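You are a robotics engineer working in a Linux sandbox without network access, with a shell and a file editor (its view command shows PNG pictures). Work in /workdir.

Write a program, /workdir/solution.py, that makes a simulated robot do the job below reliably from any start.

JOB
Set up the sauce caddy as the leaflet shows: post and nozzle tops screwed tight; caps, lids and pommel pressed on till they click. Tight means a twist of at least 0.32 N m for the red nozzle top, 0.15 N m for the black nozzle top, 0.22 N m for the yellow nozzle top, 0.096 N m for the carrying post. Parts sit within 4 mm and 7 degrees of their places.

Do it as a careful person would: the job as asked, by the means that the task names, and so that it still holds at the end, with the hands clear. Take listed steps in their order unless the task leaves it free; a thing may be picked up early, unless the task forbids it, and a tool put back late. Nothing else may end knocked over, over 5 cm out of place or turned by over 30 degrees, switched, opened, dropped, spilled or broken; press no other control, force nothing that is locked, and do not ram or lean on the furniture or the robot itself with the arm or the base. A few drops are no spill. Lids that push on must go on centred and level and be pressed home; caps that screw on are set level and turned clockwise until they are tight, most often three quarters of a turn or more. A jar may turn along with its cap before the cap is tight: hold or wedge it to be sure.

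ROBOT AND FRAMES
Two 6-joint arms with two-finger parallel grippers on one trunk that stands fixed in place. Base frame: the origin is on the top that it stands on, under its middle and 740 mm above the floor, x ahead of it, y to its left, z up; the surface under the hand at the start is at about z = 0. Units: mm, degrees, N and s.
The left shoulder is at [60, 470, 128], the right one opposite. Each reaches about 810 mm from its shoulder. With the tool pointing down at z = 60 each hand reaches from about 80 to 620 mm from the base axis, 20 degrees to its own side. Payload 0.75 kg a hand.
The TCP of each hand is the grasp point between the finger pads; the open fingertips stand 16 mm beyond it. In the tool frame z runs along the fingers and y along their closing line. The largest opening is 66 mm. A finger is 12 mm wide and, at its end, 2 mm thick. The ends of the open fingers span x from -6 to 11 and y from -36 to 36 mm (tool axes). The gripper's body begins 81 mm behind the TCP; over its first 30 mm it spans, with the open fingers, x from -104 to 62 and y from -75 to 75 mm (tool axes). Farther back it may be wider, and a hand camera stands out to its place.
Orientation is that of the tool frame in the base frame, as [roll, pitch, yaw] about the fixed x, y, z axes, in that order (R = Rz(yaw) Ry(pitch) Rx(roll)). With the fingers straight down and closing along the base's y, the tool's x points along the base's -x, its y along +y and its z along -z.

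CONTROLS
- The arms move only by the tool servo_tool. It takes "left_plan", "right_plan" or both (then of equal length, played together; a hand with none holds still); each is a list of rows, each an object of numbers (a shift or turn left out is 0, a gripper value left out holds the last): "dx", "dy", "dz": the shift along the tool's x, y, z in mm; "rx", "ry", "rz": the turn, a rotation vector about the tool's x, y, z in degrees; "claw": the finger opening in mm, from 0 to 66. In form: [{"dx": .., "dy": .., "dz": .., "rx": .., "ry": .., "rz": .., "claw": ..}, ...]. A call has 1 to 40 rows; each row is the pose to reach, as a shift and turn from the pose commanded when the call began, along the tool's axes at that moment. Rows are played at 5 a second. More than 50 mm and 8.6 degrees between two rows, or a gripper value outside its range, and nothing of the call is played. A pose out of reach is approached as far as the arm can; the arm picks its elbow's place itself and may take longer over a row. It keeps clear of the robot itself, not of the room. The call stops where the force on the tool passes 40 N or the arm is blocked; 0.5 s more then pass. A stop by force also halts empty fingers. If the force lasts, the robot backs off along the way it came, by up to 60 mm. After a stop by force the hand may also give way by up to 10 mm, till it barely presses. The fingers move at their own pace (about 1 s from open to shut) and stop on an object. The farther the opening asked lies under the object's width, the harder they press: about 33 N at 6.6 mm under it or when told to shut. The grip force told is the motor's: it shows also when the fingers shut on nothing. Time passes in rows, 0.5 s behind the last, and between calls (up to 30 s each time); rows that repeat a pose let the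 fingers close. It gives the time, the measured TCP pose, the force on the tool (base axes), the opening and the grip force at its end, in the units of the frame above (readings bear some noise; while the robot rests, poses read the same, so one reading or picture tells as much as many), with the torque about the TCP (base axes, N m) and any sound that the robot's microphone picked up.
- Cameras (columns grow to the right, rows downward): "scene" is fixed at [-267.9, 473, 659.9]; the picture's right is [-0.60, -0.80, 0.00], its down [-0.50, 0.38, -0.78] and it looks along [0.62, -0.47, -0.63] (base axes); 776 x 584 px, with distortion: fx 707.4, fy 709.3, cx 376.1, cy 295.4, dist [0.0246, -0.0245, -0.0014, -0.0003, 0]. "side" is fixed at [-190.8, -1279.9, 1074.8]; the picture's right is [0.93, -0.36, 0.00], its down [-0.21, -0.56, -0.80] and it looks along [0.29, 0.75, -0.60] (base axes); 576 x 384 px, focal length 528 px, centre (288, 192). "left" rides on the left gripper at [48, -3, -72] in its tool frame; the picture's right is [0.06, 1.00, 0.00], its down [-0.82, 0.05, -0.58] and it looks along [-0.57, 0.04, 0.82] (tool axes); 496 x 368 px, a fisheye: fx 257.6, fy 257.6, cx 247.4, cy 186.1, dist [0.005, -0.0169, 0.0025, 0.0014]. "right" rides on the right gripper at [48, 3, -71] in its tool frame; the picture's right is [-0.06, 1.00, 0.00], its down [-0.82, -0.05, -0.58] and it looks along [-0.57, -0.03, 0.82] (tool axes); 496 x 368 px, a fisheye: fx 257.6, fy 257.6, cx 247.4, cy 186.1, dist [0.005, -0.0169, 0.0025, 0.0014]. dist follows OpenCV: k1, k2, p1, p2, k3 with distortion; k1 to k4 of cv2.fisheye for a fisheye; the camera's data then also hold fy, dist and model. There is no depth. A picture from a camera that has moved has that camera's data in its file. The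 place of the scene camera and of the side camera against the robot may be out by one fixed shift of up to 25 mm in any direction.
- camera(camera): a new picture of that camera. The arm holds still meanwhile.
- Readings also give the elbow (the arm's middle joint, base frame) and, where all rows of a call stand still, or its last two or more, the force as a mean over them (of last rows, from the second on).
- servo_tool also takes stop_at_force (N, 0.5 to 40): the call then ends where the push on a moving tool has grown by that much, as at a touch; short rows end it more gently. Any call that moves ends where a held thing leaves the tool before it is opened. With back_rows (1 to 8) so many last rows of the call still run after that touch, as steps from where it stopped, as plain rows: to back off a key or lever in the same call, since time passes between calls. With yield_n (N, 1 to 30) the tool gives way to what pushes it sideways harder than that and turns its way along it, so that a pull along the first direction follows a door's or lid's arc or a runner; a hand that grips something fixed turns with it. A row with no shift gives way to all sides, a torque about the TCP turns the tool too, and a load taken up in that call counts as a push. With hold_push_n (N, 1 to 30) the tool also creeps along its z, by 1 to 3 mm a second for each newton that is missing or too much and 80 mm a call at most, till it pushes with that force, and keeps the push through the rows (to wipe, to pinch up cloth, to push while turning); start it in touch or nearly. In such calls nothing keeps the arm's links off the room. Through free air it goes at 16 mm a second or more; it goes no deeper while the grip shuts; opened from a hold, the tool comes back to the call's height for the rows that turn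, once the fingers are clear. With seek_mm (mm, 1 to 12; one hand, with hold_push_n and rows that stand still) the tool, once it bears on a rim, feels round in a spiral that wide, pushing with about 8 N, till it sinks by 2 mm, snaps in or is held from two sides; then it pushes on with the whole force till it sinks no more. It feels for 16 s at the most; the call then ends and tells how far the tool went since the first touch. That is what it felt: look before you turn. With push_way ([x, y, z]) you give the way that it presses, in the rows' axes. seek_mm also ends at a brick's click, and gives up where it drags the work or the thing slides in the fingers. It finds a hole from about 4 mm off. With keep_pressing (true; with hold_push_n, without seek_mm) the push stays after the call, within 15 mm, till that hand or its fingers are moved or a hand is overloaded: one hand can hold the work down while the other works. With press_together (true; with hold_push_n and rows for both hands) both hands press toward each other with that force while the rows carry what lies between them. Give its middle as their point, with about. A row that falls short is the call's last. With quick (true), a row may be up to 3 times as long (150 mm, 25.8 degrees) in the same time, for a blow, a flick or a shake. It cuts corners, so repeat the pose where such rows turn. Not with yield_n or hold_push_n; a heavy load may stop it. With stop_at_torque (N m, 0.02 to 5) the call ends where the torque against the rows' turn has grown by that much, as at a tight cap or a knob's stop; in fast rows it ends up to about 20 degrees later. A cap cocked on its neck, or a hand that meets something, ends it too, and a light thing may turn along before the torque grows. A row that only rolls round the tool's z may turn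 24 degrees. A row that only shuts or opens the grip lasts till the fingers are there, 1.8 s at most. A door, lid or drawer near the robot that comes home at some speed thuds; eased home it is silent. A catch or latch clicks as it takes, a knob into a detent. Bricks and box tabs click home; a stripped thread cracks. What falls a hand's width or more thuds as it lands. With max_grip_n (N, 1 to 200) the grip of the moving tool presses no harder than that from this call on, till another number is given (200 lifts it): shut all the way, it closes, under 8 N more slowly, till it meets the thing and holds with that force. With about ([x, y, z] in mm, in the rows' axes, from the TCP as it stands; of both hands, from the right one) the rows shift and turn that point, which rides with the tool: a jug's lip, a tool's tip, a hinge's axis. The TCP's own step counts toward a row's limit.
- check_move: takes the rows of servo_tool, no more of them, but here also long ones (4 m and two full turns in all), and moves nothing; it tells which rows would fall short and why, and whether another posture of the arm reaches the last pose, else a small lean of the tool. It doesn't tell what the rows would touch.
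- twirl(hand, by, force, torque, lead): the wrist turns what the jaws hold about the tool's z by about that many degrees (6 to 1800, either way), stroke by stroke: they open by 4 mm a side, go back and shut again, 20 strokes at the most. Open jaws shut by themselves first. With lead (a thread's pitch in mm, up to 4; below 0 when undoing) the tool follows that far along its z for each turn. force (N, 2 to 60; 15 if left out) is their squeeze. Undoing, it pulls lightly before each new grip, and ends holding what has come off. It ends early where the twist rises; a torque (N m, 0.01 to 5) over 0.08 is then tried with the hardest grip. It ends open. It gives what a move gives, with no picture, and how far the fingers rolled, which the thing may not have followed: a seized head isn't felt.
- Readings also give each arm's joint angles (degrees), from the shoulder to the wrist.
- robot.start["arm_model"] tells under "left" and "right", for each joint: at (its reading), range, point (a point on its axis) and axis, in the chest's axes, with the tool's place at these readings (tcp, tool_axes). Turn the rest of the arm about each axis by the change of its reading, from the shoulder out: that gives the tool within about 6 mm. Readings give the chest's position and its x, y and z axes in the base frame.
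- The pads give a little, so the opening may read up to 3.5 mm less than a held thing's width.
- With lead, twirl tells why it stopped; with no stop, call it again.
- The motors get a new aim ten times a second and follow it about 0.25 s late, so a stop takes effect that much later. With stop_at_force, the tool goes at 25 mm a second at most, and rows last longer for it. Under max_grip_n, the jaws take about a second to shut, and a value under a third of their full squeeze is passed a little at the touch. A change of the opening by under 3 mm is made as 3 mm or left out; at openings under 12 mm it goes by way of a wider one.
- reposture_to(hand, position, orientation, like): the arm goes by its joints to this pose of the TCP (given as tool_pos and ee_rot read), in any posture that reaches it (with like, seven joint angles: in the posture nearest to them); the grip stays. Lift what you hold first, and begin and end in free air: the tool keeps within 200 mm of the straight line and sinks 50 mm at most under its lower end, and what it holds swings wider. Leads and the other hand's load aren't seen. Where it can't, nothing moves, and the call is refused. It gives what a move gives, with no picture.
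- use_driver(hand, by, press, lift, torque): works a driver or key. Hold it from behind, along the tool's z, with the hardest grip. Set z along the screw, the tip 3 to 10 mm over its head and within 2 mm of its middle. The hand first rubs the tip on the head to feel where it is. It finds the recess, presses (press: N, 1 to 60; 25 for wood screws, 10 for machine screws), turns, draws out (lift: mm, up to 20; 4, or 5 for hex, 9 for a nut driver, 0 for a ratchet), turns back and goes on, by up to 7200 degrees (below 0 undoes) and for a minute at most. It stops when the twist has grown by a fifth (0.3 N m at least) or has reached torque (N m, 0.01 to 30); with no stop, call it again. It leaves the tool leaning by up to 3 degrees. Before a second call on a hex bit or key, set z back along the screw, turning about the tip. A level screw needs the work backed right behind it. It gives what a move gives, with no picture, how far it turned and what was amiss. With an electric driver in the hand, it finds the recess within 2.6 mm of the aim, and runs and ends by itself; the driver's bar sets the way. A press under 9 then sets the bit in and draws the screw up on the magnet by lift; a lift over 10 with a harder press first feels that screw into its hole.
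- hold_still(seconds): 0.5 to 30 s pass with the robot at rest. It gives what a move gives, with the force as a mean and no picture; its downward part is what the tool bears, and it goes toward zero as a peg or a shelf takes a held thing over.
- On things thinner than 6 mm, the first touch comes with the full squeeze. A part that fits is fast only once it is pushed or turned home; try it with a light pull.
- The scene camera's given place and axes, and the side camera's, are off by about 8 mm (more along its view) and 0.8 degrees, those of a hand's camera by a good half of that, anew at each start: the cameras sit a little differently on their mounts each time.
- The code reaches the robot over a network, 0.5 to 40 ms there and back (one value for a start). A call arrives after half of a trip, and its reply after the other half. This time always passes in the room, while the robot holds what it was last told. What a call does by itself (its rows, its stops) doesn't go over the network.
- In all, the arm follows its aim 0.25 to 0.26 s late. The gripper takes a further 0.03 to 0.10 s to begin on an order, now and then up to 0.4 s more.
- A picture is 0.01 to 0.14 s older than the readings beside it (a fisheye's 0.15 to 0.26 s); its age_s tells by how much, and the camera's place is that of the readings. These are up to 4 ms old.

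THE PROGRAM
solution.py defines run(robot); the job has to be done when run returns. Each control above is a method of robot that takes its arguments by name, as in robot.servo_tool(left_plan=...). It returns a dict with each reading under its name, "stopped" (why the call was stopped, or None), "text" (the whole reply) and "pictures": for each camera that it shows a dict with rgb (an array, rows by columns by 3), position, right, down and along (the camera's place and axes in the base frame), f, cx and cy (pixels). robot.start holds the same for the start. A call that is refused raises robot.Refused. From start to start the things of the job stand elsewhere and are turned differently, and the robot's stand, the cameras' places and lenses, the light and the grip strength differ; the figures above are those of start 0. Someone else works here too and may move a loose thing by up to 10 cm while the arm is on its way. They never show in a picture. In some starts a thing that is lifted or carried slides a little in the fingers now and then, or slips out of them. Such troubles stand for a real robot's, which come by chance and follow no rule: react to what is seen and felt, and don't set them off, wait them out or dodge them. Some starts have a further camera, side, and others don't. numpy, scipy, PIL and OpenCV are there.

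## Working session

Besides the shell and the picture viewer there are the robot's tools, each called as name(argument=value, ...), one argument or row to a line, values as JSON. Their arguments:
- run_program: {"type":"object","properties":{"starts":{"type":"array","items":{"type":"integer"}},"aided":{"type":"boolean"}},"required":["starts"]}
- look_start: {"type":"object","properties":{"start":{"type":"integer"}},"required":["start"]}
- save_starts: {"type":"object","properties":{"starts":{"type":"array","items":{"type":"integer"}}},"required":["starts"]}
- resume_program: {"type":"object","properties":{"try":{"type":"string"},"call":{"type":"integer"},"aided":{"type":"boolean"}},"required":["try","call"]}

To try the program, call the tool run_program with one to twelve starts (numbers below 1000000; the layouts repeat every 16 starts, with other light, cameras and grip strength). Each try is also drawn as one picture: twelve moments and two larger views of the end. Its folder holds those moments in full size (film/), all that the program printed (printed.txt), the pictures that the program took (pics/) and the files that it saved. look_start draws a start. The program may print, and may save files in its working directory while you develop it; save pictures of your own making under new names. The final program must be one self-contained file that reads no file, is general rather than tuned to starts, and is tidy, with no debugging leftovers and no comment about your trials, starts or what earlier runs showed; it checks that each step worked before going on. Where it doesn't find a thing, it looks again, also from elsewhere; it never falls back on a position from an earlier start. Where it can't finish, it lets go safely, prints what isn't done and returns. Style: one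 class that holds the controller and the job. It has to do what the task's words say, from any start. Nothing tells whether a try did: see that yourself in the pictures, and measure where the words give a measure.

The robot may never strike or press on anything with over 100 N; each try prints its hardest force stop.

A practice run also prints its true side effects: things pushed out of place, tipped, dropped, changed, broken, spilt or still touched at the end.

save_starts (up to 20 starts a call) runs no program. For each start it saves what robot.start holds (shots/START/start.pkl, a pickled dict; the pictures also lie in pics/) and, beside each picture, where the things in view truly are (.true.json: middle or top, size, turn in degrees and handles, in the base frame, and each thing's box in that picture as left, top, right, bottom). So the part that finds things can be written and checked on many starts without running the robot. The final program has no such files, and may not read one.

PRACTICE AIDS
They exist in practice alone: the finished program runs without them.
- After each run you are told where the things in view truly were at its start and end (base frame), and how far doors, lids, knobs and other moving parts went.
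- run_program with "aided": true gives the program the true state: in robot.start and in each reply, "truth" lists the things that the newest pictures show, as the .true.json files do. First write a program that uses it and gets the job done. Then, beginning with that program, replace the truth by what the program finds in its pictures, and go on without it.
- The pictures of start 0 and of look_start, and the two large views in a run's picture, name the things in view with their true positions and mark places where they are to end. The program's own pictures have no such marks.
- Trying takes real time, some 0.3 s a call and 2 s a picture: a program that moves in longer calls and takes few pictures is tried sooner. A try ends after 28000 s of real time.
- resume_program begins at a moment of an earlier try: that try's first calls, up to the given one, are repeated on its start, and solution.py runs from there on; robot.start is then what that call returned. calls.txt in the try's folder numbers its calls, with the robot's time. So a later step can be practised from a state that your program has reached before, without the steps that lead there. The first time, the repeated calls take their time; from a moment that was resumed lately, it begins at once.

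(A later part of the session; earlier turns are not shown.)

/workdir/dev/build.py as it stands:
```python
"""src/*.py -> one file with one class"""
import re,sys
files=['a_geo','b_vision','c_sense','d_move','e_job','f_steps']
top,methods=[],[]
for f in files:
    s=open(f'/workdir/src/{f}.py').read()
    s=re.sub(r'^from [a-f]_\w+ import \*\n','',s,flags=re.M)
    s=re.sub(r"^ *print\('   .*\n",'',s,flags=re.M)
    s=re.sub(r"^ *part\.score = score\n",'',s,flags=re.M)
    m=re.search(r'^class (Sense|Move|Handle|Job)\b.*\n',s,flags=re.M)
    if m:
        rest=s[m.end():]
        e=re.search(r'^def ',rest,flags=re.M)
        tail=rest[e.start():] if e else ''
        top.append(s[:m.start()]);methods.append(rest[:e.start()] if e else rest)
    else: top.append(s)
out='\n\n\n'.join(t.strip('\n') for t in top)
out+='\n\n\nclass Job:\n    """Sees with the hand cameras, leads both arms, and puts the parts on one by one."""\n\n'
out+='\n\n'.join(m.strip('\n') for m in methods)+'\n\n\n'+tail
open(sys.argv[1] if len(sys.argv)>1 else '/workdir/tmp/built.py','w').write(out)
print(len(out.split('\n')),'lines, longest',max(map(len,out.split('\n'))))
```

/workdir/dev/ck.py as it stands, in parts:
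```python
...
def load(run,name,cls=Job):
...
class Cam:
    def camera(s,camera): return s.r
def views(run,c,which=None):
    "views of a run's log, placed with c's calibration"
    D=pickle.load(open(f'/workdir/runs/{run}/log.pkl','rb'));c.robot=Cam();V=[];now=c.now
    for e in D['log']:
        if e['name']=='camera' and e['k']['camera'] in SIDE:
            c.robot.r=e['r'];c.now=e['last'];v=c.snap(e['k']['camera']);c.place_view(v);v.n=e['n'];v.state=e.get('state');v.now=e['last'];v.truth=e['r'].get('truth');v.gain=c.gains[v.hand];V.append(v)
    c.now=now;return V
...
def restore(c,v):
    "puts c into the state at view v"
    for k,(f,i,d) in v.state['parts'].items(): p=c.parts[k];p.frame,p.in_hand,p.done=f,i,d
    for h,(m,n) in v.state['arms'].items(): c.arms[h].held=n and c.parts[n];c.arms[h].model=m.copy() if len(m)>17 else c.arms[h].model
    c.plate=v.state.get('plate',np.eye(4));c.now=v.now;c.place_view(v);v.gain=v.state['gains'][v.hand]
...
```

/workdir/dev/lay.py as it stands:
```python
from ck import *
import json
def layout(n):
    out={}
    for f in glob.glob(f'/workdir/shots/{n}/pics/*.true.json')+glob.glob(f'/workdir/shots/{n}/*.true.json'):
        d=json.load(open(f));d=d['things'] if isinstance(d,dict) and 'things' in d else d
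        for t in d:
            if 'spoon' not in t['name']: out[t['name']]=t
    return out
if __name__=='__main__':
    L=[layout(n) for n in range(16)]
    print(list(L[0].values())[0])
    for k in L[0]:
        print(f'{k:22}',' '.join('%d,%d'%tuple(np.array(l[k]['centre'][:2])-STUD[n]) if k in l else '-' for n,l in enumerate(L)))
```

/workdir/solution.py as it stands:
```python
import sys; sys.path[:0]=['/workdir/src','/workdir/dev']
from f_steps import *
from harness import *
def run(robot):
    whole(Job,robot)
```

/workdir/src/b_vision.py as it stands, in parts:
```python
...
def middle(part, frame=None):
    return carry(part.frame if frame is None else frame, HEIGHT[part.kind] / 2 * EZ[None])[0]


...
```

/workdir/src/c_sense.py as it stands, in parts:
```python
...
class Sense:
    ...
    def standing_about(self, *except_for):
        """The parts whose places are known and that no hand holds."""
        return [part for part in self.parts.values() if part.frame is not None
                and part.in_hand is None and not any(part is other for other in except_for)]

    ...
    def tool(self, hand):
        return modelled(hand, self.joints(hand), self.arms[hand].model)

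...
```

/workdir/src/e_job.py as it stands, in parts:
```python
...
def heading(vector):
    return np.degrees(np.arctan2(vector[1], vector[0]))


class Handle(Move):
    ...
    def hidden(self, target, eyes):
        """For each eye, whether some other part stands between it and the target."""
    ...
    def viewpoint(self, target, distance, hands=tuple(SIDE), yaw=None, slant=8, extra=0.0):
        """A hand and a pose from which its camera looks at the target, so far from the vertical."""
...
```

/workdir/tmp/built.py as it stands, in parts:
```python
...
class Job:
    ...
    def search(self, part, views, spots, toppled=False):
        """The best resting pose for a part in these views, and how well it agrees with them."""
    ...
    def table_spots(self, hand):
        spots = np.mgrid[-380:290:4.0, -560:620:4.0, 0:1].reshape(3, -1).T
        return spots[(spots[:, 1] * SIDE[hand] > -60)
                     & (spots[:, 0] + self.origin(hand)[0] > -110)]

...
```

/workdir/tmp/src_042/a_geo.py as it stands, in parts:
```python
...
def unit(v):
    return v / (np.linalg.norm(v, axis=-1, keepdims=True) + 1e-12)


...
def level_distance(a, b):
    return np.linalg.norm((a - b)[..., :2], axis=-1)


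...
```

```bash
cd /workdir/dev; export OMP_NUM_THREADS=1 OPENBLAS_NUM_THREADS=1
cat > t78.py <<'E'
from ck import *
c=load('043_start39','survey');cap=c.parts['yellow cap'];axis=cap.frame[:3,2]
print(middle(cap),axis,[(p.name,middle(p)) for p in c.standing_about(cap) if level_distance(middle(p),middle(cap))<150])
real=c.hidden
for on in (0,1):
  c.hidden=lambda t,e:real(t,e)*on
  for yaw in (heading(axis),heading(-axis)):
    for d in (135,170,215):
        w=c.viewpoint(middle(cap),d,yaw=yaw,slant=52,extra=d/12)
        if np.isfinite(w.cost):
            eye=(w.tool@c.arms[w.hand].mount)[:3,3];print(on,round(yaw),d,'%.1f'%w.cost,w.hand,eye,real(middle(cap),eye[None]),'sq %.2f'%abs(unit(eye-middle(cap))@axis))
# black cap in start 40
E
python t78.py; grep -n "black cap" ../runs/043_start40/out.txt | head -12; python names.py 2>&1 | tail -5
```

```text
[177.  379.3  17.8] [-0.  0.  1.] [('black bottle', array([198.3, 447.7,  56.9])), ('red bottle', array([ 64.1, 343. ,  66.1])), ('yellow nozzle', array([137.5, 332. ,  31. ])), ('black cap', array([ 64. , 294.8,  17.8]))]
0 126 135 14.5 left [230.2 287.2 101. ] [False] sq 0.62
0 126 170 16.6 left [244.  263.3 122.5] [False] sq 0.62
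0 126 215 21.3 left [253.  247.7 169.9] [False] sq 0.71
0 -54 135 29.5 left [149.5 276.6 101. ] [False] sq 0.62
0 -54 170 24.8 left [ 61.  446.3 122.5] [False] sq 0.62
0 -54 215 20.4 left [ 92.3 526.1 150.2] [False] sq 0.62
1 126 135 14.5 left [230.2 287.2 101. ] [False] sq 0.62
1 126 170 16.6 left [244.  263.3 122.5] [False] sq 0.62
1 126 215 21.3 left [253.  247.7 169.9] [False] sq 0.71
1 -54 135 29.5 left [149.5 276.6 101. ] [False] sq 0.62
1 -54 170 24.8 left [ 61.  446.3 122.5] [False] sq 0.62
1 -54 215 20.4 left [ 92.3 526.1 150.2] [False] sq 0.62
10:   black cap <[ 34.3 -60.2  15. ] z[ 0.   0.  57.3]>
46:  !refit black cap Trouble('the black cap is not where it was') [57]
47:!inspect black cap Trouble('the black cap is not where it was') [57]
48:black cap: the black cap is not where it was
49:>recover black cap [57] t=115.4
51:  find black cap -> None <[41.5 67.8 22. ] z[56.9  6.7 -0. ]> [61]
52:recover black cap -> None  [61]
53:  !refit black cap Trouble('the black cap is not where it was') [64]
54:!inspect black cap Trouble('the black cap is not where it was') [64]
55:black cap: the black cap is not where it was
56:>recover black cap [64] t=132.5
58:  find black cap -> None <[154.6 167.2   9. ] z[ 0.  -0.  57.3]> [70]
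missing attrs set() | unused methods {'finish'} | unused globals set()
```

```bash
cd /workdir/dev; export OMP_NUM_THREADS=1 OPENBLAS_NUM_THREADS=1; cat t75.py; time python fake.py "[5,1]" 2>&1 | tail -20
```

```text
"survey scores and errors for black parts"
from ck import *
for run in sys.argv[1:]:
    c=load(run,'survey');D=pickle.load(open(f'/workdir/runs/{run}/log.pkl','rb'));S=np.array([*STUD[int(run.split('start')[1])%16][:2],0])
    T={t['name']:np.array(t['centre'])-S for e in D['log'][:29] if e['name']=='camera' for t in e['r'].get('truth',[])}
    bad=[]
    for n,p in c.parts.items():
        k=[k for k in T if k.split()[0]==p.colour and {'bottle':'bottle','nozzle':'nozzle','cap':'cap','pot':'relish pot','lid':'lid'}.get(p.kind,'zz') in k]
        if p.frame is None: bad.append(n+' none')
        elif k and level_distance(T[k[0]],middle(p))>5: bad.append(f'{n} {middle(p)} true {T[k[0]]}')
    print(run,bad)
5 [ 327. -105.] left=[] takes=26 blind=0 T=669 cpu=57 ['r3/45', 'r7/94', 'r12/94', 'r13/98']
     TROUBLE mount pommel the pommel did not click [  0.   0. 192.]
1 [277. -55.] left=[] takes=28 blind=0 T=710 cpu=33 ['r3/45', 'r7/94', 'r12/94', 'r13/98']
     TROUBLE mount pommel the pommel did not click [  0.   0. 192.]
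real	0m57.611s
user	1m28.091s
sys	0m1.975s
```

```bash
cd /workdir/dev; export OMP_NUM_THREADS=1 OPENBLAS_NUM_THREADS=1
cat > t78.py <<'E'
from ck import *
c=load('043_start39','trouble32');cap=c.parts['yellow cap'];axis=cap.frame[:3,2]
print(middle(cap),axis,[(p.name,middle(p)) for p in c.standing_about(cap) if level_distance(middle(p),middle(cap))<150])
V=[v for v in views('043_start39',c) if v.n in(30,32,38,44)]
for v in V:
    restore(c,v);print(v.n,middle(cap),cap.frame[:3,2],v.camera[:3,3],c.hidden(middle(cap),v.camera[None,:3,3]))
axis=cap.frame[:3,2]
real=c.hidden
for on in (0,1):
  c.hidden=lambda t,e:real(t,e)*on
  for yaw in (heading(axis),heading(-axis)):
    for d in (135,170,215):
        w=c.viewpoint(middle(cap),d,yaw=yaw,slant=52,extra=d/12)
        if np.isfinite(w.cost):
            eye=(w.tool@c.arms[w.hand].mount)[:3,3];print(on,round(yaw),d,'%.1f'%w.cost,w.hand,eye,real(middle(cap),eye[None]),'sq %.2f'%abs(unit(eye-middle(cap))@axis))
E
python t78.py; python t75.py 043_start40 039_start24
```

```text
[177.4 379.8  15.7] [0.5 0.9 0. ] [('black bottle', array([198.3, 447.7,  56.9])), ('red bottle', array([ 64.1, 343. ,  66.1])), ('yellow nozzle', array([137.5, 332. ,  31. ])), ('black cap', array([ 64. , 294.8,  17.8]))]
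30 [177.  379.3  17.8] [-0.  0.  1.] [153.7 336.2 140.2] [False]
32 [177.4 379.8  15.7] [0.5 0.9 0. ] [211.4 509.  122.7] [ True]
38 [177.7 380.3  15.9] [-0.5 -0.9 -0. ] [214.1 511.6 119.5] [ True]
44 [176.6 381.4  15.8] [-0.5 -0.9  0. ] [222.3 544.5 150.4] [ True]
0 -118 135 30.0 left [244.1 313.9 111.3] [False] sq 0.21
0 -118 170 24.1 left [211.3 510.8 120.5] [ True] sq 0.77
0 -118 215 19.2 left [261.3 528.1 148.2] [ True] sq 0.79
0 62 135 16.6 left [149.1 278.6  98.9] [False] sq 0.77
0 62 170 21.2 left [176.6 247.4 120.5] [False] sq 0.70
0 62 215 23.4 left [132.8 217.7 148.2] [False] sq 0.77
1 -118 135 30.0 left [229.8 289.3  98.9] [False] sq 0.42
1 -118 170 30.8 left [ 60.6 448.4 120.5] [False] sq 0.03
1 -118 215 23.5 left [296.4 501.2 148.2] [False] sq 0.75
1 62 135 16.8 left [149.1 278.6  98.9] [False] sq 0.77
1 62 170 19.2 left [142.  252.  120.5] [False] sq 0.77
1 62 215 22.7 left [132.8 217.7 148.2] [False] sq 0.77
043_start40 ['black cap [ 34.3 -60.2  23.9] true [155. 170.  16.]']
039_start24 ['black cap [40.7 13.  22. ] true [155. 170.  16.]']
```

```bash
cd /workdir/dev; export OMP_NUM_THREADS=1 OPENBLAS_NUM_THREADS=1
cat > t79.py <<'E'
from ck import *
for run in sys.argv[1:]:
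    c=load(run,'survey');V=[v for v in views(run,c) if v.n<29 and v.hand=='left']
    for v in V: v.gain=v.state['gains']['left'] if v.n>8 else c.gains['left']
    names=list(c.parts);keep={n:c.parts[n].frame for n in names}
    for n in names[names.index('black cap'):]:
        if c.parts[n].stand is None: c.parts[n].frame=None
    p=c.parts['black cap'];s,f=c.search(p,V,c.table_spots('left'));print(run,s,middle(p,f),f[:3,2])
E
python t79.py 043_start40 039_start24 037_start0 2>&1 | tail; cd ..; python dev/build.py /workdir/tmp/built.py; python dev/names.py tmp/built.py
```

```text
043_start40 0.5379435457369766 [153.5 171.6  17.8] [-0.  0.  1.]
039_start24 0.5628013972632647 [153.4 171.1  17.9] [-0.  0.  1.]
Traceback (most recent call last):
  File "/workdir/dev/t79.py", line 7, in <module>
    if c.parts[n].stand is None: c.parts[n].frame=None
       ^^^^^^^^^^^^^^^^
AttributeError: 'types.SimpleNamespace' object has no attribute 'stand'
2038 lines, longest 116
missing attrs set() | unused methods {'finish'} | unused globals set()
```

```bash
cd /workdir; python dev/build.py /workdir/solution.py; python dev/names.py solution.py; python -c "import ast;ast.parse(open('solution.py').read())"; grep -n "print(" solution.py; grep -n "^class \|^import\|^from" solution.py; cp -r src tmp/src_044; cp solution.py tmp/solution_044.py
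```

```text
2038 lines, longest 116
missing attrs set() | unused methods {'finish'} | unused globals set()
1997:                print(f'{part.name}: {trouble}')
2035:        print(f'Cannot go on: {trouble}.')
2037:    print(f'Not done: {", ".join(missing)}.' if missing else 'The caddy is set up.')
6:import contextlib
7:import itertools
8:from types import SimpleNamespace
10:import cv2
11:import numpy as np
12:from scipy.sparse.csgraph import dijkstra
13:from scipy.spatial.transform import Rotation
654:class Trouble(Exception):
709:class Job:
```

run_program(
  starts=[49,50,51,52,53,54,55,56,57,58,59,60],
  aided=false,
)

```text
start 49: the program ran to its end; ended at 1118 s after 752 calls; force stops 0; side effects: none; picture: runs/044_start49/film.png
truly, at the start (base frame, mm): red squeeze bottle middle [482.0, 394.0, 57.0], turned -78.0 degrees; black squeeze bottle middle [397.0, 240.0, 66.0], turned 70.0 degrees; yellow squeeze bottle middle [227.0, 295.0, 66.0], turned -90.0 degrees; green relish pot middle [407.0, -275.0, 31.0], turned -90.0 degrees; relish spoon middle [427.0, 60.0, 60.0], turned -90.0 degrees; orange relish pot middle [219.0, -283.0, 31.0], turned -68.0 degrees; relish spoon middle [427.0, 10.0, 60.0], turned -90.0 degrees; blue relish pot middle [317.0, -275.0, 31.0], turned -90.0 degrees; relish spoon middle [427.0, -40.0, 60.0], turned -90.0 degrees; red nozzle top middle [319.0, 408.0, 22.0], turned -179.0 degrees; red tip cap middle [296.0, 174.0, 16.0], turned -54.0 degrees; black nozzle top middle [109.0, 347.0, 22.0], turned -60.0 degrees; black tip cap middle [423.0, 114.0, 16.0], turned 13.0 degrees; yellow nozzle top middle [317.0, 218.0, 31.0], turned -90.0 degrees; yellow tip cap middle [353.0, 126.0, 16.0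], turned 113.0 degrees; green pot lid middle [227.0, -375.0, 15.0], turned -90.0 degrees
truly, at the end (base frame, mm): red squeeze bottle middle [327.0, 64.0, 72.0], turned 60.0 degrees; black squeeze bottle middle [325.0, -17.0, 72.0], turned -121.0 degrees; yellow squeeze bottle middle [326.0, -95.0, 72.0], turned 28.0 degrees; green relish pot middle [226.0, 63.0, 37.0], turned -45.0 degrees; relish spoon middle [330.0, -173.0, 66.0], turned -91.0 degrees; orange relish pot middle [225.0, -16.0, 37.0], turned -53.0 degrees; relish spoon middle [276.0, -173.0, 66.0], turned -92.0 degrees; blue relish pot middle [227.0, -97.0, 37.0], turned -61.0 degrees; relish spoon middle [221.0, -172.0, 66.0], turned -92.0 degrees; red nozzle top middle [327.0, 64.0, 138.0], turned -38.0 degrees; red tip cap middle [327.0, 64.0, 156.0], turned 126.0 degrees; black nozzle top middle [325.0, -17.0, 138.0], turned -83.0 degrees; black tip cap middle [325.0, -17.0, 156.0], turned 68.0 degrees; yellow nozzle top middle [326.0, -95.0, 138.0], turned 20.0 degrees; yellow tip cap middle [326.0, -95.0, 156.0], turned 63.0 degrees; green pot lid middle [226.0, 63.0, 56.0], turned -45.0 degrees
red cap: the red cap is not where it was
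The caddy is set up.

start 50: the program ran to its end; ended at 1163 s after 843 calls; force stops 0; side effects: none; picture: runs/044_start50/film.png
truly, at the start (base frame, mm): red squeeze bottle middle [317.0, 295.0, 66.0], turned -90.0 degrees; black squeeze bottle middle [407.0, 295.0, 66.0], turned -90.0 degrees; yellow squeeze bottle middle [227.0, 295.0, 66.0], turned -90.0 degrees; green relish pot middle [407.0, -275.0, 31.0], turned -90.0 degrees; relish spoon middle [427.0, 60.0, 60.0], turned -90.0 degrees; orange relish pot middle [206.0, -275.0, 31.0], turned -29.0 degrees; relish spoon middle [427.0, 10.0, 60.0], turned -90.0 degrees; blue relish pot middle [307.0, -279.0, 31.0], turned 85.0 degrees; relish spoon middle [427.0, -40.0, 60.0], turned -90.0 degrees; red nozzle top middle [470.0, 391.0, 22.0], turned -168.0 degrees; red tip cap middle [135.0, 124.0, 7.0], turned -67.0 degrees; black nozzle top middle [17.0, 196.0, 22.0], turned 119.0 degrees; black tip cap middle [336.0, 237.0, 16.0], turned -51.0 degrees; yellow nozzle top middle [391.0, 146.0, 31.0], turned -31.0 degrees; yellow tip cap middle [355.0, 365.0, 7.0], turned 19.0 degrees; green pot lid middle [269.0, -470.0, 6.0], turned -6.0 degrees
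truly, at the end (base frame, mm): red squeeze bottle middle [327.0, 62.0, 72.0], turned 89.0 degrees; black squeeze bottle middle [326.0, -17.0, 72.0], turned 46.0 degrees; yellow squeeze bottle middle [327.0, -95.0, 72.0], turned -2.0 degrees; green relish pot middle [227.0, 64.0, 37.0], turned -44.0 degrees; relish spoon middle [332.0, -173.0, 66.0], turned -92.0 degrees; orange relish pot middle [227.0, -14.0, 37.0], turned -14.0 degrees; relish spoon middle [276.0, -173.0, 66.0], turned -92.0 degrees; blue relish pot middle [227.0, -95.0, 37.0], turned 115.0 degrees; relish spoon middle [222.0, -172.0, 66.0], turned -92.0 degrees; red nozzle top middle [327.0, 62.0, 138.0], turned -11.0 degrees; red tip cap middle [327.0, 62.0, 156.0], turned -176.0 degrees; black nozzle top middle [326.0, -17.0, 138.0], turned -7.0 degrees; black tip cap middle [326.0, -17.0, 156.0], turned -17.0 degrees; yellow nozzle top middle [327.0, -95.0, 138.0], turned 93.0 degrees; yellow tip cap middle [327.0, -95.0, 156.0], turned -86.0 degrees; green pot lid middle [227.0, 64.0, 56.0], turned 69.0 degrees
The caddy is set up.

start 51: the program ran to its end; ended at 1682 s after 1051 calls; force stops 0; side effects: none; picture: runs/044_start51/film.png
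truly, at the start (base frame, mm): red squeeze bottle middle [338.0, 280.0, 66.0], turned -161.0 degrees; black squeeze bottle middle [411.0, 390.0, 57.0], turned 178.0 degrees; yellow squeeze bottle middle [171.0, 373.0, 57.0], turned 17.0 degrees; green relish pot middle [438.0, -296.0, 31.0], turned -137.0 degrees; relish spoon middle [427.0, 60.0, 60.0], turned -90.0 degrees; orange relish pot middle [230.0, -250.0, 31.0], turned -111.0 degrees; relish spoon middle [427.0, 10.0, 60.0], turned -90.0 degrees; blue relish pot middle [304.0, -305.0, 31.0], turned 79.0 degrees; relish spoon middle [427.0, -40.0, 60.0], turned -90.0 degrees; red nozzle top middle [407.0, 218.0, 31.0], turned -90.0 degrees; red tip cap middle [199.0, 141.0, 16.0], turned -91.0 degrees; black nozzle top middle [132.0, 224.0, 22.0], turned 100.0 degrees; black tip cap middle [419.0, 109.0, 16.0], turned -55.0 degrees; yellow nozzle top middle [349.0, 384.0, 22.0], turned -96.0 degrees; yellow tip cap middle [400.0, -21.0, 16.0], turned 20.0 degrees; green pot lid middle [212.0, -388.0, 15.0], turned -62.0 degrees
truly, at the end (base frame, mm): red squeeze bottle middle [326.0, 66.0, 72.0], turned 138.0 degrees; black squeeze bottle middle [327.0, -12.0, 72.0], turned 118.0 degrees; yellow squeeze bottle middle [327.0, -92.0, 72.0], turned 30.0 degrees; green relish pot middle [227.0, 67.0, 37.0], turned -91.0 degrees; relish spoon middle [333.0, -170.0, 66.0], turned -89.0 degrees; orange relish pot middle [228.0, -13.0, 37.0], turned -95.0 degrees; relish spoon middle [278.0, -171.0, 66.0], turned -92.0 degrees; blue relish pot middle [228.0, -93.0, 37.0], turned 109.0 degrees; relish spoon middle [224.0, -171.0, 66.0], turned -91.0 degrees; red nozzle top middle [326.0, 66.0, 138.0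], turned -147.0 degrees; red tip cap middle [326.0, 66.0, 156.0], turned 38.0 degrees; black nozzle top middle [327.0, -12.0, 138.0], turned 85.0 degrees; black tip cap middle [327.0, -12.0, 156.0], turned 36.0 degrees; yellow nozzle top middle [327.0, -92.0, 138.0], turned 52.0 degrees; yellow tip cap middle [327.0, -92.0, 156.0], turned -87.0 degrees; green pot lid middle [227.0, 67.0, 56.0], turned -122.0 degrees
post: the post is not between the fingers
post: the post is nowhere to be seen
post: the post is nowhere to be seen
post: the post is nowhere to be seen
post: the post is nowhere to be seen
post: the post is nowhere to be seen
post: the post is nowhere to be seen
post: the post is nowhere to be seen
post: the post is nowhere to be seen
post: the post is nowhere to be seen
post: the post is nowhere to be seen
post: the post is nowhere to be seen
Not done: post, pommel.

start 52: the program ran to its end; ended at 1089 s after 744 calls; force stops 0; side effects: none; picture: runs/044_start52/film.png
truly, at the start (base frame, mm): red squeeze bottle middle [456.0, 384.0, 57.0], turned 64.0 degrees; black squeeze bottle middle [407.0, 295.0, 66.0], turned -90.0 degrees; yellow squeeze bottle middle [223.0, 368.0, 57.0], turned 129.0 degrees; green relish pot middle [385.0, -294.0, 31.0], turned 19.0 degrees; relish spoon middle [427.0, 60.0, 60.0], turned -90.0 degrees; orange relish pot middle [209.0, -277.0, 31.0], turned 119.0 degrees; relish spoon middle [427.0, 10.0, 60.0], turned -90.0 degrees; blue relish pot middle [298.0, -287.0, 31.0], turned 21.0 degrees; relish spoon middle [427.0, -40.0, 60.0], turned -90.0 degrees; red nozzle top middle [381.0, 209.0, 31.0], turned 64.0 degrees; red tip cap middle [193.0, 155.0, 16.0], turned 167.0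 degrees; black nozzle top middle [207.0, 239.0, 31.0], turned -56.0 degrees; black tip cap middle [419.0, 130.0, 16.0], turned 92.0 degrees; yellow nozzle top middle [317.0, 218.0, 31.0], turned -90.0 degrees; yellow tip cap middle [438.0, 176.0, 16.0], turned 1.0 degrees; green pot lid middle [227.0, -375.0, 15.0], turned -90.0 degrees
truly, at the end (base frame, mm): red squeeze bottle middle [328.0, 64.0, 72.0], turned -152.0 degrees; black squeeze bottle middle [326.0, -16.0, 72.0], turned 44.0 degrees; yellow squeeze bottle middle [327.0, -96.0, 72.0], turned -121.0 degrees; green relish pot middle [226.0, 64.0, 37.0], turned 64.0 degrees; relish spoon middle [332.0, -172.0, 66.0], turned -92.0 degrees; orange relish pot middle [225.0, -15.0, 37.0], turned 146.0 degrees; relish spoon middle [277.0, -172.0, 66.0], turned -91.0 degrees; blue relish pot middle [226.0, -96.0, 37.0], turned 51.0 degrees; relish spoon middle [222.0, -172.0, 66.0], turned -92.0 degrees; red nozzle top middle [328.0, 64.0, 138.0], turned -117.0 degrees; red tip cap middle [328.0, 64.0, 156.0], turned 144.0 degrees; black nozzle top middle [326.0, -16.0, 138.0], turned 53.0 degrees; black tip cap middle [326.0, -16.0, 156.0], turned 62.0 degrees; yellow nozzle top middle [327.0, -96.0, 138.0], turned 53.0 degrees; yellow tip cap middle [327.0, -96.0, 156.0], turned 58.0 degrees; green pot lid middle [226.0, 64.0, 56.0], turned -45.0 degrees
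The caddy is set up.

start 53: the program ran to its end; ended at 1088 s after 774 calls; force stops 0; side effects: none; picture: runs/044_start53/film.png
truly, at the start (base frame, mm): red squeeze bottle middle [466.0, 82.0, 66.0], turned 5.0 degrees; black squeeze bottle middle [437.0, 213.0, 66.0], turned 178.0 degrees; yellow squeeze bottle middle [148.0, 287.0, 57.0], turned 16.0 degrees; green relish pot middle [457.0, -325.0, 31.0], turned -90.0 degrees; relish spoon middle [477.0, 10.0, 60.0], turned -90.0 degrees; orange relish pot middle [277.0, -325.0, 31.0], turned -90.0 degrees; relish spoon middle [477.0, -40.0, 60.0], turned -90.0 degrees; blue relish pot middle [367.0, -325.0, 31.0], turned -90.0 degrees; relish spoon middle [477.0, -90.0, 60.0], turned -90.0 degrees; red nozzle top middle [422.0, 148.0, 31.0], turned -90.0 degrees; red tip cap middle [207.0, 126.0, 7.0], turned 1.0 degrees; black nozzle top middle [277.0, 168.0, 31.0], turned -90.0 degrees; black tip cap middle [373.0, 327.0, 7.0], turned -118.0 degrees; yellow nozzle top middle [367.0, 168.0, 31.0], turned -90.0 degrees; yellow tip cap middle [489.0, 145.0, 16.0], turned 84.0 degrees; green pot lid middle [277.0, -425.0, 15.0], turned -90.0 degrees
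truly, at the end (base frame, mm): red squeeze bottle middle [377.0, 14.0, 72.0], turned -95.0 degrees; black squeeze bottle middle [377.0, -66.0, 72.0], turned 113.0 degrees; yellow squeeze bottle middle [375.0, -145.0, 72.0], turned 150.0 degrees; green relish pot middle [275.0, 15.0, 37.0], turned -45.0 degrees; relish spoon middle [380.0, -223.0, 66.0], turned -91.0 degrees; orange relish pot middle [276.0, -64.0, 37.0], turned -60.0 degrees; relish spoon middle [325.0, -222.0, 66.0], turned -91.0 degrees; blue relish pot middle [276.0, -145.0, 37.0], turned -61.0 degrees; relish spoon middle [271.0, -221.0, 66.0], turned -93.0 degrees; red nozzle top middle [377.0, 14.0, 138.0], turned 175.0 degrees; red tip cap middle [377.0, 14.0, 156.0], turned 104.0 degrees; black nozzle top middle [377.0, -66.0, 138.0], turned -125.0 degrees; black tip cap middle [377.0, -66.0, 156.0], turned 87.0 degrees; yellow nozzle top middle [375.0, -145.0, 138.0], turned 35.0 degrees; green pot lid middle [275.0, 15.0, 56.0], turned -30.0 degrees; orange pot lid middle [276.0, -64.0, 56.0], turned -74.0 degrees
black cap: the black cap is not where it was
The caddy is set up.

start 54: the program ran to its end; ended at 1129 s after 805 calls; force stops 0; side effects: none; picture: runs/044_start54/film.png
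truly, at the start (base frame, mm): red squeeze bottle middle [464.0, 210.0, 66.0], turned -161.0 degrees; black squeeze bottle middle [443.0, 389.0, 57.0], turned 23.0 degrees; yellow squeeze bottle middle [168.0, 360.0, 57.0], turned -119.0 degrees; green relish pot middle [449.0, -280.0, 31.0], turned 158.0 degrees; relish spoon middle [477.0, 60.0, 60.0], turned -90.0 degrees; orange relish pot middle [277.0, -275.0, 31.0], turned -90.0 degrees; relish spoon middle [477.0, 10.0, 60.0], turned -90.0 degrees; blue relish pot middle [367.0, -275.0, 31.0], turned -90.0 degrees; relish spoon middle [477.0, -40.0, 60.0], turned -90.0 degrees; red nozzle top middle [455.0, 285.0, 31.0], turned -124.0 degrees; red tip cap middle [247.0, 138.0, 16.0], turned 36.0 degrees; black nozzle top middle [265.0, 373.0, 22.0], turned 116.0 degrees; black tip cap middle [436.0, 18.0, 16.0], turned -103.0 degrees; yellow nozzle top middle [390.0, 235.0, 31.0], turned -96.0 degrees; yellow tip cap middle [482.0, 113.0, 16.0], turned 134.0 degrees; green pot lid middle [198.0, -424.0, 6.0], turned -3.0 degrees
truly, at the end (base frame, mm): red squeeze bottle middle [377.0, 64.0, 72.0], turned 148.0 degrees; black squeeze bottle middle [377.0, -14.0, 72.0], turned 150.0 degrees; yellow squeeze bottle middle [376.0, -96.0, 72.0], turned 30.0 degrees; green relish pot middle [276.0, 64.0, 37.0], turned -157.0 degrees; relish spoon middle [381.0, -174.0, 66.0], turned -92.0 degrees; orange relish pot middle [277.0, -17.0, 37.0], turned -75.0 degrees; relish spoon middle [325.0, -173.0, 66.0], turned -92.0 degrees; blue relish pot middle [275.0, -96.0, 37.0], turned -61.0 degrees; relish spoon middle [271.0, -172.0, 66.0], turned -91.0 degrees; red nozzle top middle [377.0, 64.0, 138.0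], turned 174.0 degrees; red tip cap middle [377.0, 64.0, 156.0], turned -8.0 degrees; black nozzle top middle [377.0, -14.0, 138.0], turned -38.0 degrees; black tip cap middle [377.0, -14.0, 156.0], turned 96.0 degrees; yellow nozzle top middle [376.0, -96.0, 138.0], turned -22.0 degrees; yellow tip cap middle [376.0, -96.0, 156.0], turned 68.0 degrees; green pot lid middle [276.0, 64.0, 56.0], turned 176.0 degrees
yellow nozzle: the yellow nozzle is not where it was
The caddy is set up.

start 55: the program ran to its end; ended at 1143 s after 739 calls; force stops 0; side effects: none; picture: runs/044_start55/film.png
truly, at the start (base frame, mm): red squeeze bottle middle [291.0, 338.0, 66.0], turned -92.0 degrees; black squeeze bottle middle [425.0, 443.0, 57.0], turned -120.0 degrees; yellow squeeze bottle middle [78.0, 249.0, 57.0], turned 150.0 degrees; green relish pot middle [357.0, -225.0, 31.0], turned -90.0 degrees; relish spoon middle [377.0, 110.0, 60.0], turned -90.0 degrees; orange relish pot middle [164.0, -204.0, 31.0], turned -143.0 degrees; relish spoon middle [377.0, 60.0, 60.0], turned -90.0 degrees; blue relish pot middle [267.0, -225.0, 31.0], turned -90.0 degrees; relish spoon middle [377.0, 10.0, 60.0], turned -90.0 degrees; red nozzle top middle [330.0, 221.0, 31.0], turned 174.0 degrees; red tip cap middle [115.0, 153.0, 9.0], turned -133.0 degrees; black nozzle top middle [182.0, 422.0, 22.0], turned -93.0 degrees; black tip cap middle [290.0, 289.0, 16.0], turned 125.0 degrees; yellow nozzle top middle [364.0, 327.0, 31.0], turned -114.0 degrees; yellow tip cap middle [404.0, 375.0, 16.0], turned 152.0 degrees; green pot lid middle [-36.0, -303.0, 6.0], turned -173.0 degrees
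truly, at the end (base frame, mm): red squeeze bottle middle [277.0, 116.0, 72.0], turned 60.0 degrees; black squeeze bottle middle [277.0, 35.0, 72.0], turned 80.0 degrees; yellow squeeze bottle middle [276.0, -46.0, 72.0], turned 118.0 degrees; green relish pot middle [177.0, 116.0, 37.0], turned -44.0 degrees; relish spoon middle [282.0, -122.0, 66.0], turned -92.0 degrees; orange relish pot middle [176.0, 36.0, 37.0], turned -130.0 degrees; relish spoon middle [227.0, -121.0, 66.0], turned -92.0 degrees; blue relish pot middle [176.0, -46.0, 37.0], turned -76.0 degrees; relish spoon middle [172.0, -121.0, 66.0], turned -91.0 degrees; red nozzle top middle [277.0, 116.0, 138.0], turned -19.0 degrees; red tip cap middle [277.0, 116.0, 156.0], turned -78.0 degrees; black nozzle top middle [277.0, 35.0, 138.0], turned 167.0 degrees; black tip cap middle [277.0, 35.0, 156.0], turned 117.0 degrees; yellow nozzle top middle [276.0, -46.0, 138.0], turned 50.0 degrees; yellow tip cap middle [276.0, -46.0, 156.0], turned -164.0 degrees; green pot lid middle [177.0, 116.0, 56.0], turned 60.0 degrees
red cap: the red cap is not where it was
yellow cap: the yellow cap has slipped out
The caddy is set up.

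start 56: the program ran to its end; ended at 1060 s after 757 calls; force stops 0; side effects: none; picture: runs/044_start56/film.png
truly, at the start (base frame, mm): red squeeze bottle middle [511.0, 345.0, 57.0], turned -141.0 degrees; black squeeze bottle middle [458.0, 261.0, 66.0], turned 0.0 degrees; yellow squeeze bottle middle [285.0, 197.0, 66.0], turned -32.0 degrees; green relish pot middle [457.0, -325.0, 31.0], turned -90.0 degrees; relish spoon middle [477.0, 10.0, 60.0], turned -90.0 degrees; orange relish pot middle [268.0, -349.0, 31.0], turned 170.0 degrees; relish spoon middle [477.0, -40.0, 60.0], turned -90.0 degrees; blue relish pot middle [367.0, -325.0, 31.0], turned -90.0 degrees; relish spoon middle [477.0, -90.0, 60.0], turned -90.0 degrees; red nozzle top middle [418.0, 341.0, 22.0], turned -172.0 degrees; red tip cap middle [182.0, 29.0, 7.0], turned -143.0 degrees; black nozzle top middle [112.0, 280.0, 22.0], turned -168.0 degrees; black tip cap middle [482.0, 65.0, 16.0], turned -45.0 degrees; yellow nozzle top middle [383.0, 137.0, 31.0], turned 104.0 degrees; yellow tip cap middle [370.0, 258.0, 16.0], turned 113.0 degrees; green pot lid middle [277.0, -425.0, 15.0], turned -90.0 degrees
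truly, at the end (base frame, mm): red squeeze bottle middle [377.0, 16.0, 72.0], turned -4.0 degrees; black squeeze bottle middle [376.0, -65.0, 72.0], turned 142.0 degrees; yellow squeeze bottle middle [377.0, -145.0, 72.0], turned 150.0 degrees; green relish pot middle [277.0, 17.0, 37.0], turned -43.0 degrees; relish spoon middle [381.0, -221.0, 66.0], turned -92.0 degrees; orange relish pot middle [276.0, -65.0, 37.0], turned -160.0 degrees; relish spoon middle [326.0, -221.0, 66.0], turned -91.0 degrees; blue relish pot middle [276.0, -144.0, 37.0], turned -61.0 degrees; relish spoon middle [271.0, -221.0, 66.0], turned -92.0 degrees; red nozzle top middle [377.0, 16.0, 138.0], turned -21.0 degrees; red tip cap middle [377.0, 16.0, 156.0], turned 145.0 degrees; black nozzle top middle [376.0, -65.0, 138.0], turned 153.0 degrees; black tip cap middle [376.0, -65.0, 156.0], turned 17.0 degrees; yellow nozzle top middle [377.0, -145.0, 138.0], turned -104.0 degrees; yellow tip cap middle [377.0, -145.0, 156.0], turned 85.0 degrees; green pot lid middle [277.0, 17.0, 56.0], turned -29.0 degrees
yellow nozzle: the yellow nozzle is not where it was
The caddy is set up.

start 57: the program ran to its end; ended at 1116 s after 747 calls; force stops 0; side effects: none; picture: runs/044_start57/film.png
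truly, at the start (base frame, mm): red squeeze bottle middle [408.0, 342.0, 66.0], turned 178.0 degrees; black squeeze bottle middle [434.0, 444.0, 57.0], turned -15.0 degrees; yellow squeeze bottle middle [89.0, 269.0, 57.0], turned 154.0 degrees; green relish pot middle [407.0, -225.0, 31.0], turned -90.0 degrees; relish spoon middle [427.0, 110.0, 60.0], turned -90.0 degrees; orange relish pot middle [227.0, -225.0, 31.0], turned -90.0 degrees; relish spoon middle [427.0, 60.0, 60.0], turned -90.0 degrees; blue relish pot middle [323.0, -244.0, 31.0], turned 83.0 degrees; relish spoon middle [427.0, 10.0, 60.0], turned -90.0 degrees; red nozzle top middle [401.0, 205.0, 31.0], turned -17.0 degrees; red tip cap middle [146.0, 223.0, 7.0], turned -85.0 degrees; black nozzle top middle [224.0, 286.0, 31.0], turned -91.0 degrees; black tip cap middle [323.0, 411.0, 7.0], turned -5.0 degrees; yellow nozzle top middle [329.0, 221.0, 31.0], turned -97.0 degrees; yellow tip cap middle [453.0, 178.0, 16.0], turned 174.0 degrees; green pot lid middle [225.0, -313.0, 15.0], turned 52.0 degrees
truly, at the end (base frame, mm): red squeeze bottle middle [326.0, 116.0, 72.0], turned -31.0 degrees; black squeeze bottle middle [325.0, 37.0, 72.0], turned 84.0 degrees; yellow squeeze bottle middle [326.0, -44.0, 72.0], turned -61.0 degrees; green relish pot middle [224.0, 116.0, 37.0], turned -58.0 degrees; relish spoon middle [331.0, -119.0, 66.0], turned -91.0 degrees; orange relish pot middle [224.0, 35.0, 37.0], turned 16.0 degrees; relish spoon middle [275.0, -123.0, 66.0], turned -91.0 degrees; blue relish pot middle [226.0, -44.0, 37.0], turned 97.0 degrees; relish spoon middle [222.0, -121.0, 66.0], turned -92.0 degrees; red nozzle top middle [326.0, 116.0, 138.0], turned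 150.0 degrees; red tip cap middle [326.0, 116.0, 156.0], turned 55.0 degrees; black nozzle top middle [325.0, 37.0, 138.0], turned 98.0 degrees; black tip cap middle [325.0, 37.0, 156.0], turned 61.0 degrees; yellow nozzle top middle [326.0, -44.0, 138.0], turned 19.0 degrees; yellow tip cap middle [326.0, -44.0, 156.0], turned 152.0 degrees; green pot lid middle [224.0, 116.0, 56.0], turned 112.0 degrees
The caddy is set up.

start 58: the program ran to its end; ended at 1066 s after 765 calls; force stops 0; side effects: none; picture: runs/044_start58/film.png
truly, at the start (base frame, mm): red squeeze bottle middle [476.0, 393.0, 57.0], turned -156.0 degrees; black squeeze bottle middle [431.0, 245.0, 66.0], turned -123.0 degrees; yellow squeeze bottle middle [141.0, 250.0, 57.0], turned 120.0 degrees; green relish pot middle [393.0, -280.0, 31.0], turned -7.0 degrees; relish spoon middle [427.0, 60.0, 60.0], turned -90.0 degrees; orange relish pot middle [227.0, -275.0, 31.0], turned -90.0 degrees; relish spoon middle [427.0, 10.0, 60.0], turned -90.0 degrees; blue relish pot middle [317.0, -275.0, 31.0], turned -90.0 degrees; relish spoon middle [427.0, -40.0, 60.0], turned -90.0 degrees; red nozzle top middle [345.0, 288.0, 31.0], turned -80.0 degrees; red tip cap middle [143.0, 49.0, 7.0], turned 19.0 degrees; black nozzle top middle [227.0, 218.0, 31.0], turned -90.0 degrees; black tip cap middle [315.0, 373.0, 7.0], turned 158.0 degrees; yellow nozzle top middle [317.0, 218.0, 31.0], turned -90.0 degrees; yellow tip cap middle [391.0, 172.0, 16.0], turned -68.0 degrees; green pot lid middle [227.0, -392.0, 15.0], turned -22.0 degrees
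truly, at the end (base frame, mm): red squeeze bottle middle [327.0, 62.0, 72.0], turned 146.0 degrees; black squeeze bottle middle [327.0, -15.0, 72.0], turned 0.0 degrees; yellow squeeze bottle middle [327.0, -96.0, 72.0], turned -61.0 degrees; green relish pot middle [226.0, 63.0, 37.0], turned 37.0 degrees; relish spoon middle [331.0, -174.0, 66.0], turned -91.0 degrees; orange relish pot middle [226.0, -15.0, 37.0], turned -60.0 degrees; relish spoon middle [277.0, -173.0, 66.0], turned -92.0 degrees; blue relish pot middle [227.0, -96.0, 37.0], turned -60.0 degrees; relish spoon middle [221.0, -173.0, 66.0], turned -92.0 degrees; red nozzle top middle [327.0, 62.0, 138.0], turned -118.0 degrees; red tip cap middle [327.0, 62.0, 156.0], turned -65.0 degrees; black nozzle top middle [327.0, -15.0, 138.0], turned 78.0 degrees; black tip cap middle [327.0, -15.0, 156.0], turned -132.0 degrees; yellow nozzle top middle [327.0, -96.0, 138.0], turned 119.0 degrees; yellow tip cap middle [327.0, -96.0, 156.0], turned 85.0 degrees; green pot lid middle [226.0, 63.0, 56.0], turned 53.0 degrees
The caddy is set up.

start 59: the program ran to its end; ended at 1035 s after 723 calls; force stops 0; side effects: none; picture: runs/044_start59/film.png
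truly, at the start (base frame, mm): red squeeze bottle middle [368.0, 385.0, 66.0], turned -143.0 degrees; black squeeze bottle middle [471.0, 478.0, 57.0], turned 119.0 degrees; yellow squeeze bottle middle [100.0, 318.0, 57.0], turned 86.0 degrees; green relish pot middle [412.0, -148.0, 31.0], turned -79.0 degrees; relish spoon middle [427.0, 160.0, 60.0], turned -90.0 degrees; orange relish pot middle [227.0, -175.0, 31.0], turned -90.0 degrees; relish spoon middle [427.0, 110.0, 60.0], turned -90.0 degrees; blue relish pot middle [317.0, -175.0, 31.0], turned -90.0 degrees; relish spoon middle [427.0, 60.0, 60.0], turned -90.0 degrees; red nozzle top middle [407.0, 318.0, 31.0], turned -90.0 degrees; red tip cap middle [206.0, 271.0, 16.0], turned 56.0 degrees; black nozzle top middle [256.0, 393.0, 31.0], turned -68.0 degrees; black tip cap middle [433.0, 379.0, 16.0], turned -70.0 degrees; yellow nozzle top middle [317.0, 318.0, 31.0], turned -90.0 degrees; yellow tip cap middle [333.0, 249.0, 16.0], turned -164.0 degrees; green pot lid middle [45.0, -314.0, 6.0], turned -86.0 degrees
truly, at the end (base frame, mm): red squeeze bottle middle [326.0, 166.0, 72.0], turned 150.0 degrees; black squeeze bottle middle [325.0, 85.0, 72.0], turned -60.0 degrees; yellow squeeze bottle middle [326.0, 7.0, 72.0], turned -89.0 degrees; green relish pot middle [224.0, 166.0, 37.0], turned -32.0 degrees; relish spoon middle [332.0, -70.0, 66.0], turned -92.0 degrees; orange relish pot middle [225.0, 86.0, 37.0], turned -92.0 degrees; relish spoon middle [277.0, -70.0, 66.0], turned -89.0 degrees; blue relish pot middle [226.0, 6.0, 37.0], turned -44.0 degrees; relish spoon middle [222.0, -71.0, 66.0], turned -91.0 degrees; red nozzle top middle [326.0, 166.0, 138.0], turned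 -152.0 degrees; red tip cap middle [326.0, 166.0, 156.0], turned 129.0 degrees; black nozzle top middle [325.0, 85.0, 138.0], turned 143.0 degrees; black tip cap middle [325.0, 85.0, 156.0], turned -169.0 degrees; yellow nozzle top middle [326.0, 7.0, 138.0], turned 31.0 degrees; yellow tip cap middle [326.0, 7.0, 156.0], turned 148.0 degrees; green pot lid middle [224.0, 166.0, 56.0], turned 34.0 degrees
black cap: the black nozzle is not in its place
The caddy is set up.

start 60: the program ran to its end; ended at 1023 s after 713 calls; force stops 0; side effects: none; picture: runs/044_start60/film.png
truly, at the start (base frame, mm): red squeeze bottle middle [520.0, 445.0, 57.0], turned -170.0 degrees; black squeeze bottle middle [436.0, 441.0, 57.0], turned 146.0 degrees; yellow squeeze bottle middle [165.0, 248.0, 57.0], turned -111.0 degrees; green relish pot middle [457.0, -225.0, 31.0], turned -90.0 degrees; relish spoon middle [477.0, 110.0, 60.0], turned -90.0 degrees; orange relish pot middle [277.0, -225.0, 31.0], turned -90.0 degrees; relish spoon middle [477.0, 60.0, 60.0], turned -90.0 degrees; blue relish pot middle [367.0, -225.0, 31.0], turned -90.0 degrees; relish spoon middle [477.0, 10.0, 60.0], turned -90.0 degrees; red nozzle top middle [371.0, 324.0, 31.0], turned 97.0 degrees; red tip cap middle [203.0, 192.0, 7.0], turned 80.0 degrees; black nozzle top middle [167.0, 357.0, 22.0], turned -174.0 degrees; black tip cap middle [410.0, 190.0, 16.0], turned 5.0 degrees; yellow nozzle top middle [390.0, 264.0, 31.0], turned -3.0 degrees; yellow tip cap middle [365.0, 424.0, 7.0], turned 75.0 degrees; green pot lid middle [122.0, -330.0, 6.0], turned 32.0 degrees
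truly, at the end (base frame, mm): red squeeze bottle middle [376.0, 112.0, 72.0], turned -30.0 degrees; black squeeze bottle middle [376.0, 31.0, 72.0], turned 29.0 degrees; yellow squeeze bottle middle [375.0, -48.0, 72.0], turned 28.0 degrees; green relish pot middle [276.0, 111.0, 37.0], turned -57.0 degrees; relish spoon middle [378.0, -126.0, 66.0], turned -92.0 degrees; orange relish pot middle [276.0, 32.0, 37.0], turned 18.0 degrees; relish spoon middle [323.0, -126.0, 66.0], turned -92.0 degrees; blue relish pot middle [276.0, -48.0, 37.0], turned -73.0 degrees; relish spoon middle [269.0, -125.0, 66.0], turned -92.0 degrees; red nozzle top middle [376.0, 112.0, 138.0], turned -101.0 degrees; red tip cap middle [376.0, 112.0, 156.0], turned 90.0 degrees; black nozzle top middle [376.0, 31.0, 138.0], turned -139.0 degrees; black tip cap middle [376.0, 31.0, 156.0], turned 101.0 degrees; yellow nozzle top middle [375.0, -48.0, 138.0], turned 92.0 degrees; yellow tip cap middle [375.0, -48.0, 156.0], turned 28.0 degrees; green pot lid middle [276.0, 111.0, 56.0], turned 170.0 degrees
black cap: the black cap is not where it was
The caddy is set up.
```

```bash
cd /workdir; cat dev/ends.py; ls runs/044_start51 runs/044_start51/film; ls runs/044_start51/pics | head -60; python dev/ends.py 044_start{49,50,51,52,53,54,55,56,57,58,59,60}
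```

```text
"crops of the last film frame round the caddy"
import sys,glob,cv2,numpy as np
ims=[]
for r in sys.argv[1:]:
    im=cv2.imread(sorted(glob.glob(f'/workdir/runs/{r}/film/*.png'))[-1]);hsv=cv2.cvtColor(im,cv2.COLOR_BGR2HSV)
    m=cv2.inRange(hsv,(98,110,50),(120,255,255));m[:,:150]=0;m[:,-150:]=0
    n,l,s,c=cv2.connectedComponentsWithStats(m);H,W=m.shape
    k=1+np.argmax(s[1:,4]*np.exp(-np.hypot(c[1:,0]-W*.48,c[1:,1]-H*.55)/60)) if n>1 else 0
    x,y=(c[k]+[35,-15]) if n>1 else (W/2,H/2)
    z=cv2.resize(cv2.getRectSubPix(im,(170,170),(float(x),float(y))),(476,476),interpolation=cv2.INTER_CUBIC)
    cv2.putText(z,r,(5,20),0,.7,(0,255,255),2);ims.append(z)
while len(ims)%4: ims.append(0*ims[0])
cv2.imwrite('/workdir/tmp/a.png',np.vstack([np.hstack(ims[i:i+4]) for i in range(0,len(ims),4)]))
runs/044_start51:
calls.txt
film
film.png
pics
printed.txt
solution.py

runs/044_start51/film:
00_0s.png
01_53s.png
02_94s.png
03_167s.png
04_272s.png
05_391s.png
06_612s.png
07_801s.png
08_989s.png
09_1217s.png
10_1426s.png
11_1682s.png
000_left.json
000_left.png
000_right.json
000_right.png
000_scene.json
000_scene.png
000_side.json
000_side.png
007_left.json
007_left.png
009_left.json
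009_left.png
012_left.json
012_left.png
014_left.json
014_left.png
017_left.json
017_left.png
019_left.json
019_left.png
023_right.json
023_right.png
025_right.json
025_right.png
028_right.json
028_right.png
030_right.json
030_right.png
033_right.json
033_right.png
038_right.json
038_right.png
040_right.json
040_right.png
043_right.json
043_right.png
051_right.json
051_right.png
056_right.json
056_right.png
058_right.json
058_right.png
061_right.json
061_right.png
067_right.json
067_right.png
071_right.json
071_right.png
075_left.json
075_left.png
079_left.json
079_left.png
082_left.json
082_left.png
084_left.json
084_left.png
087_left.json
087_left.png
092_left.json
092_left.png
```

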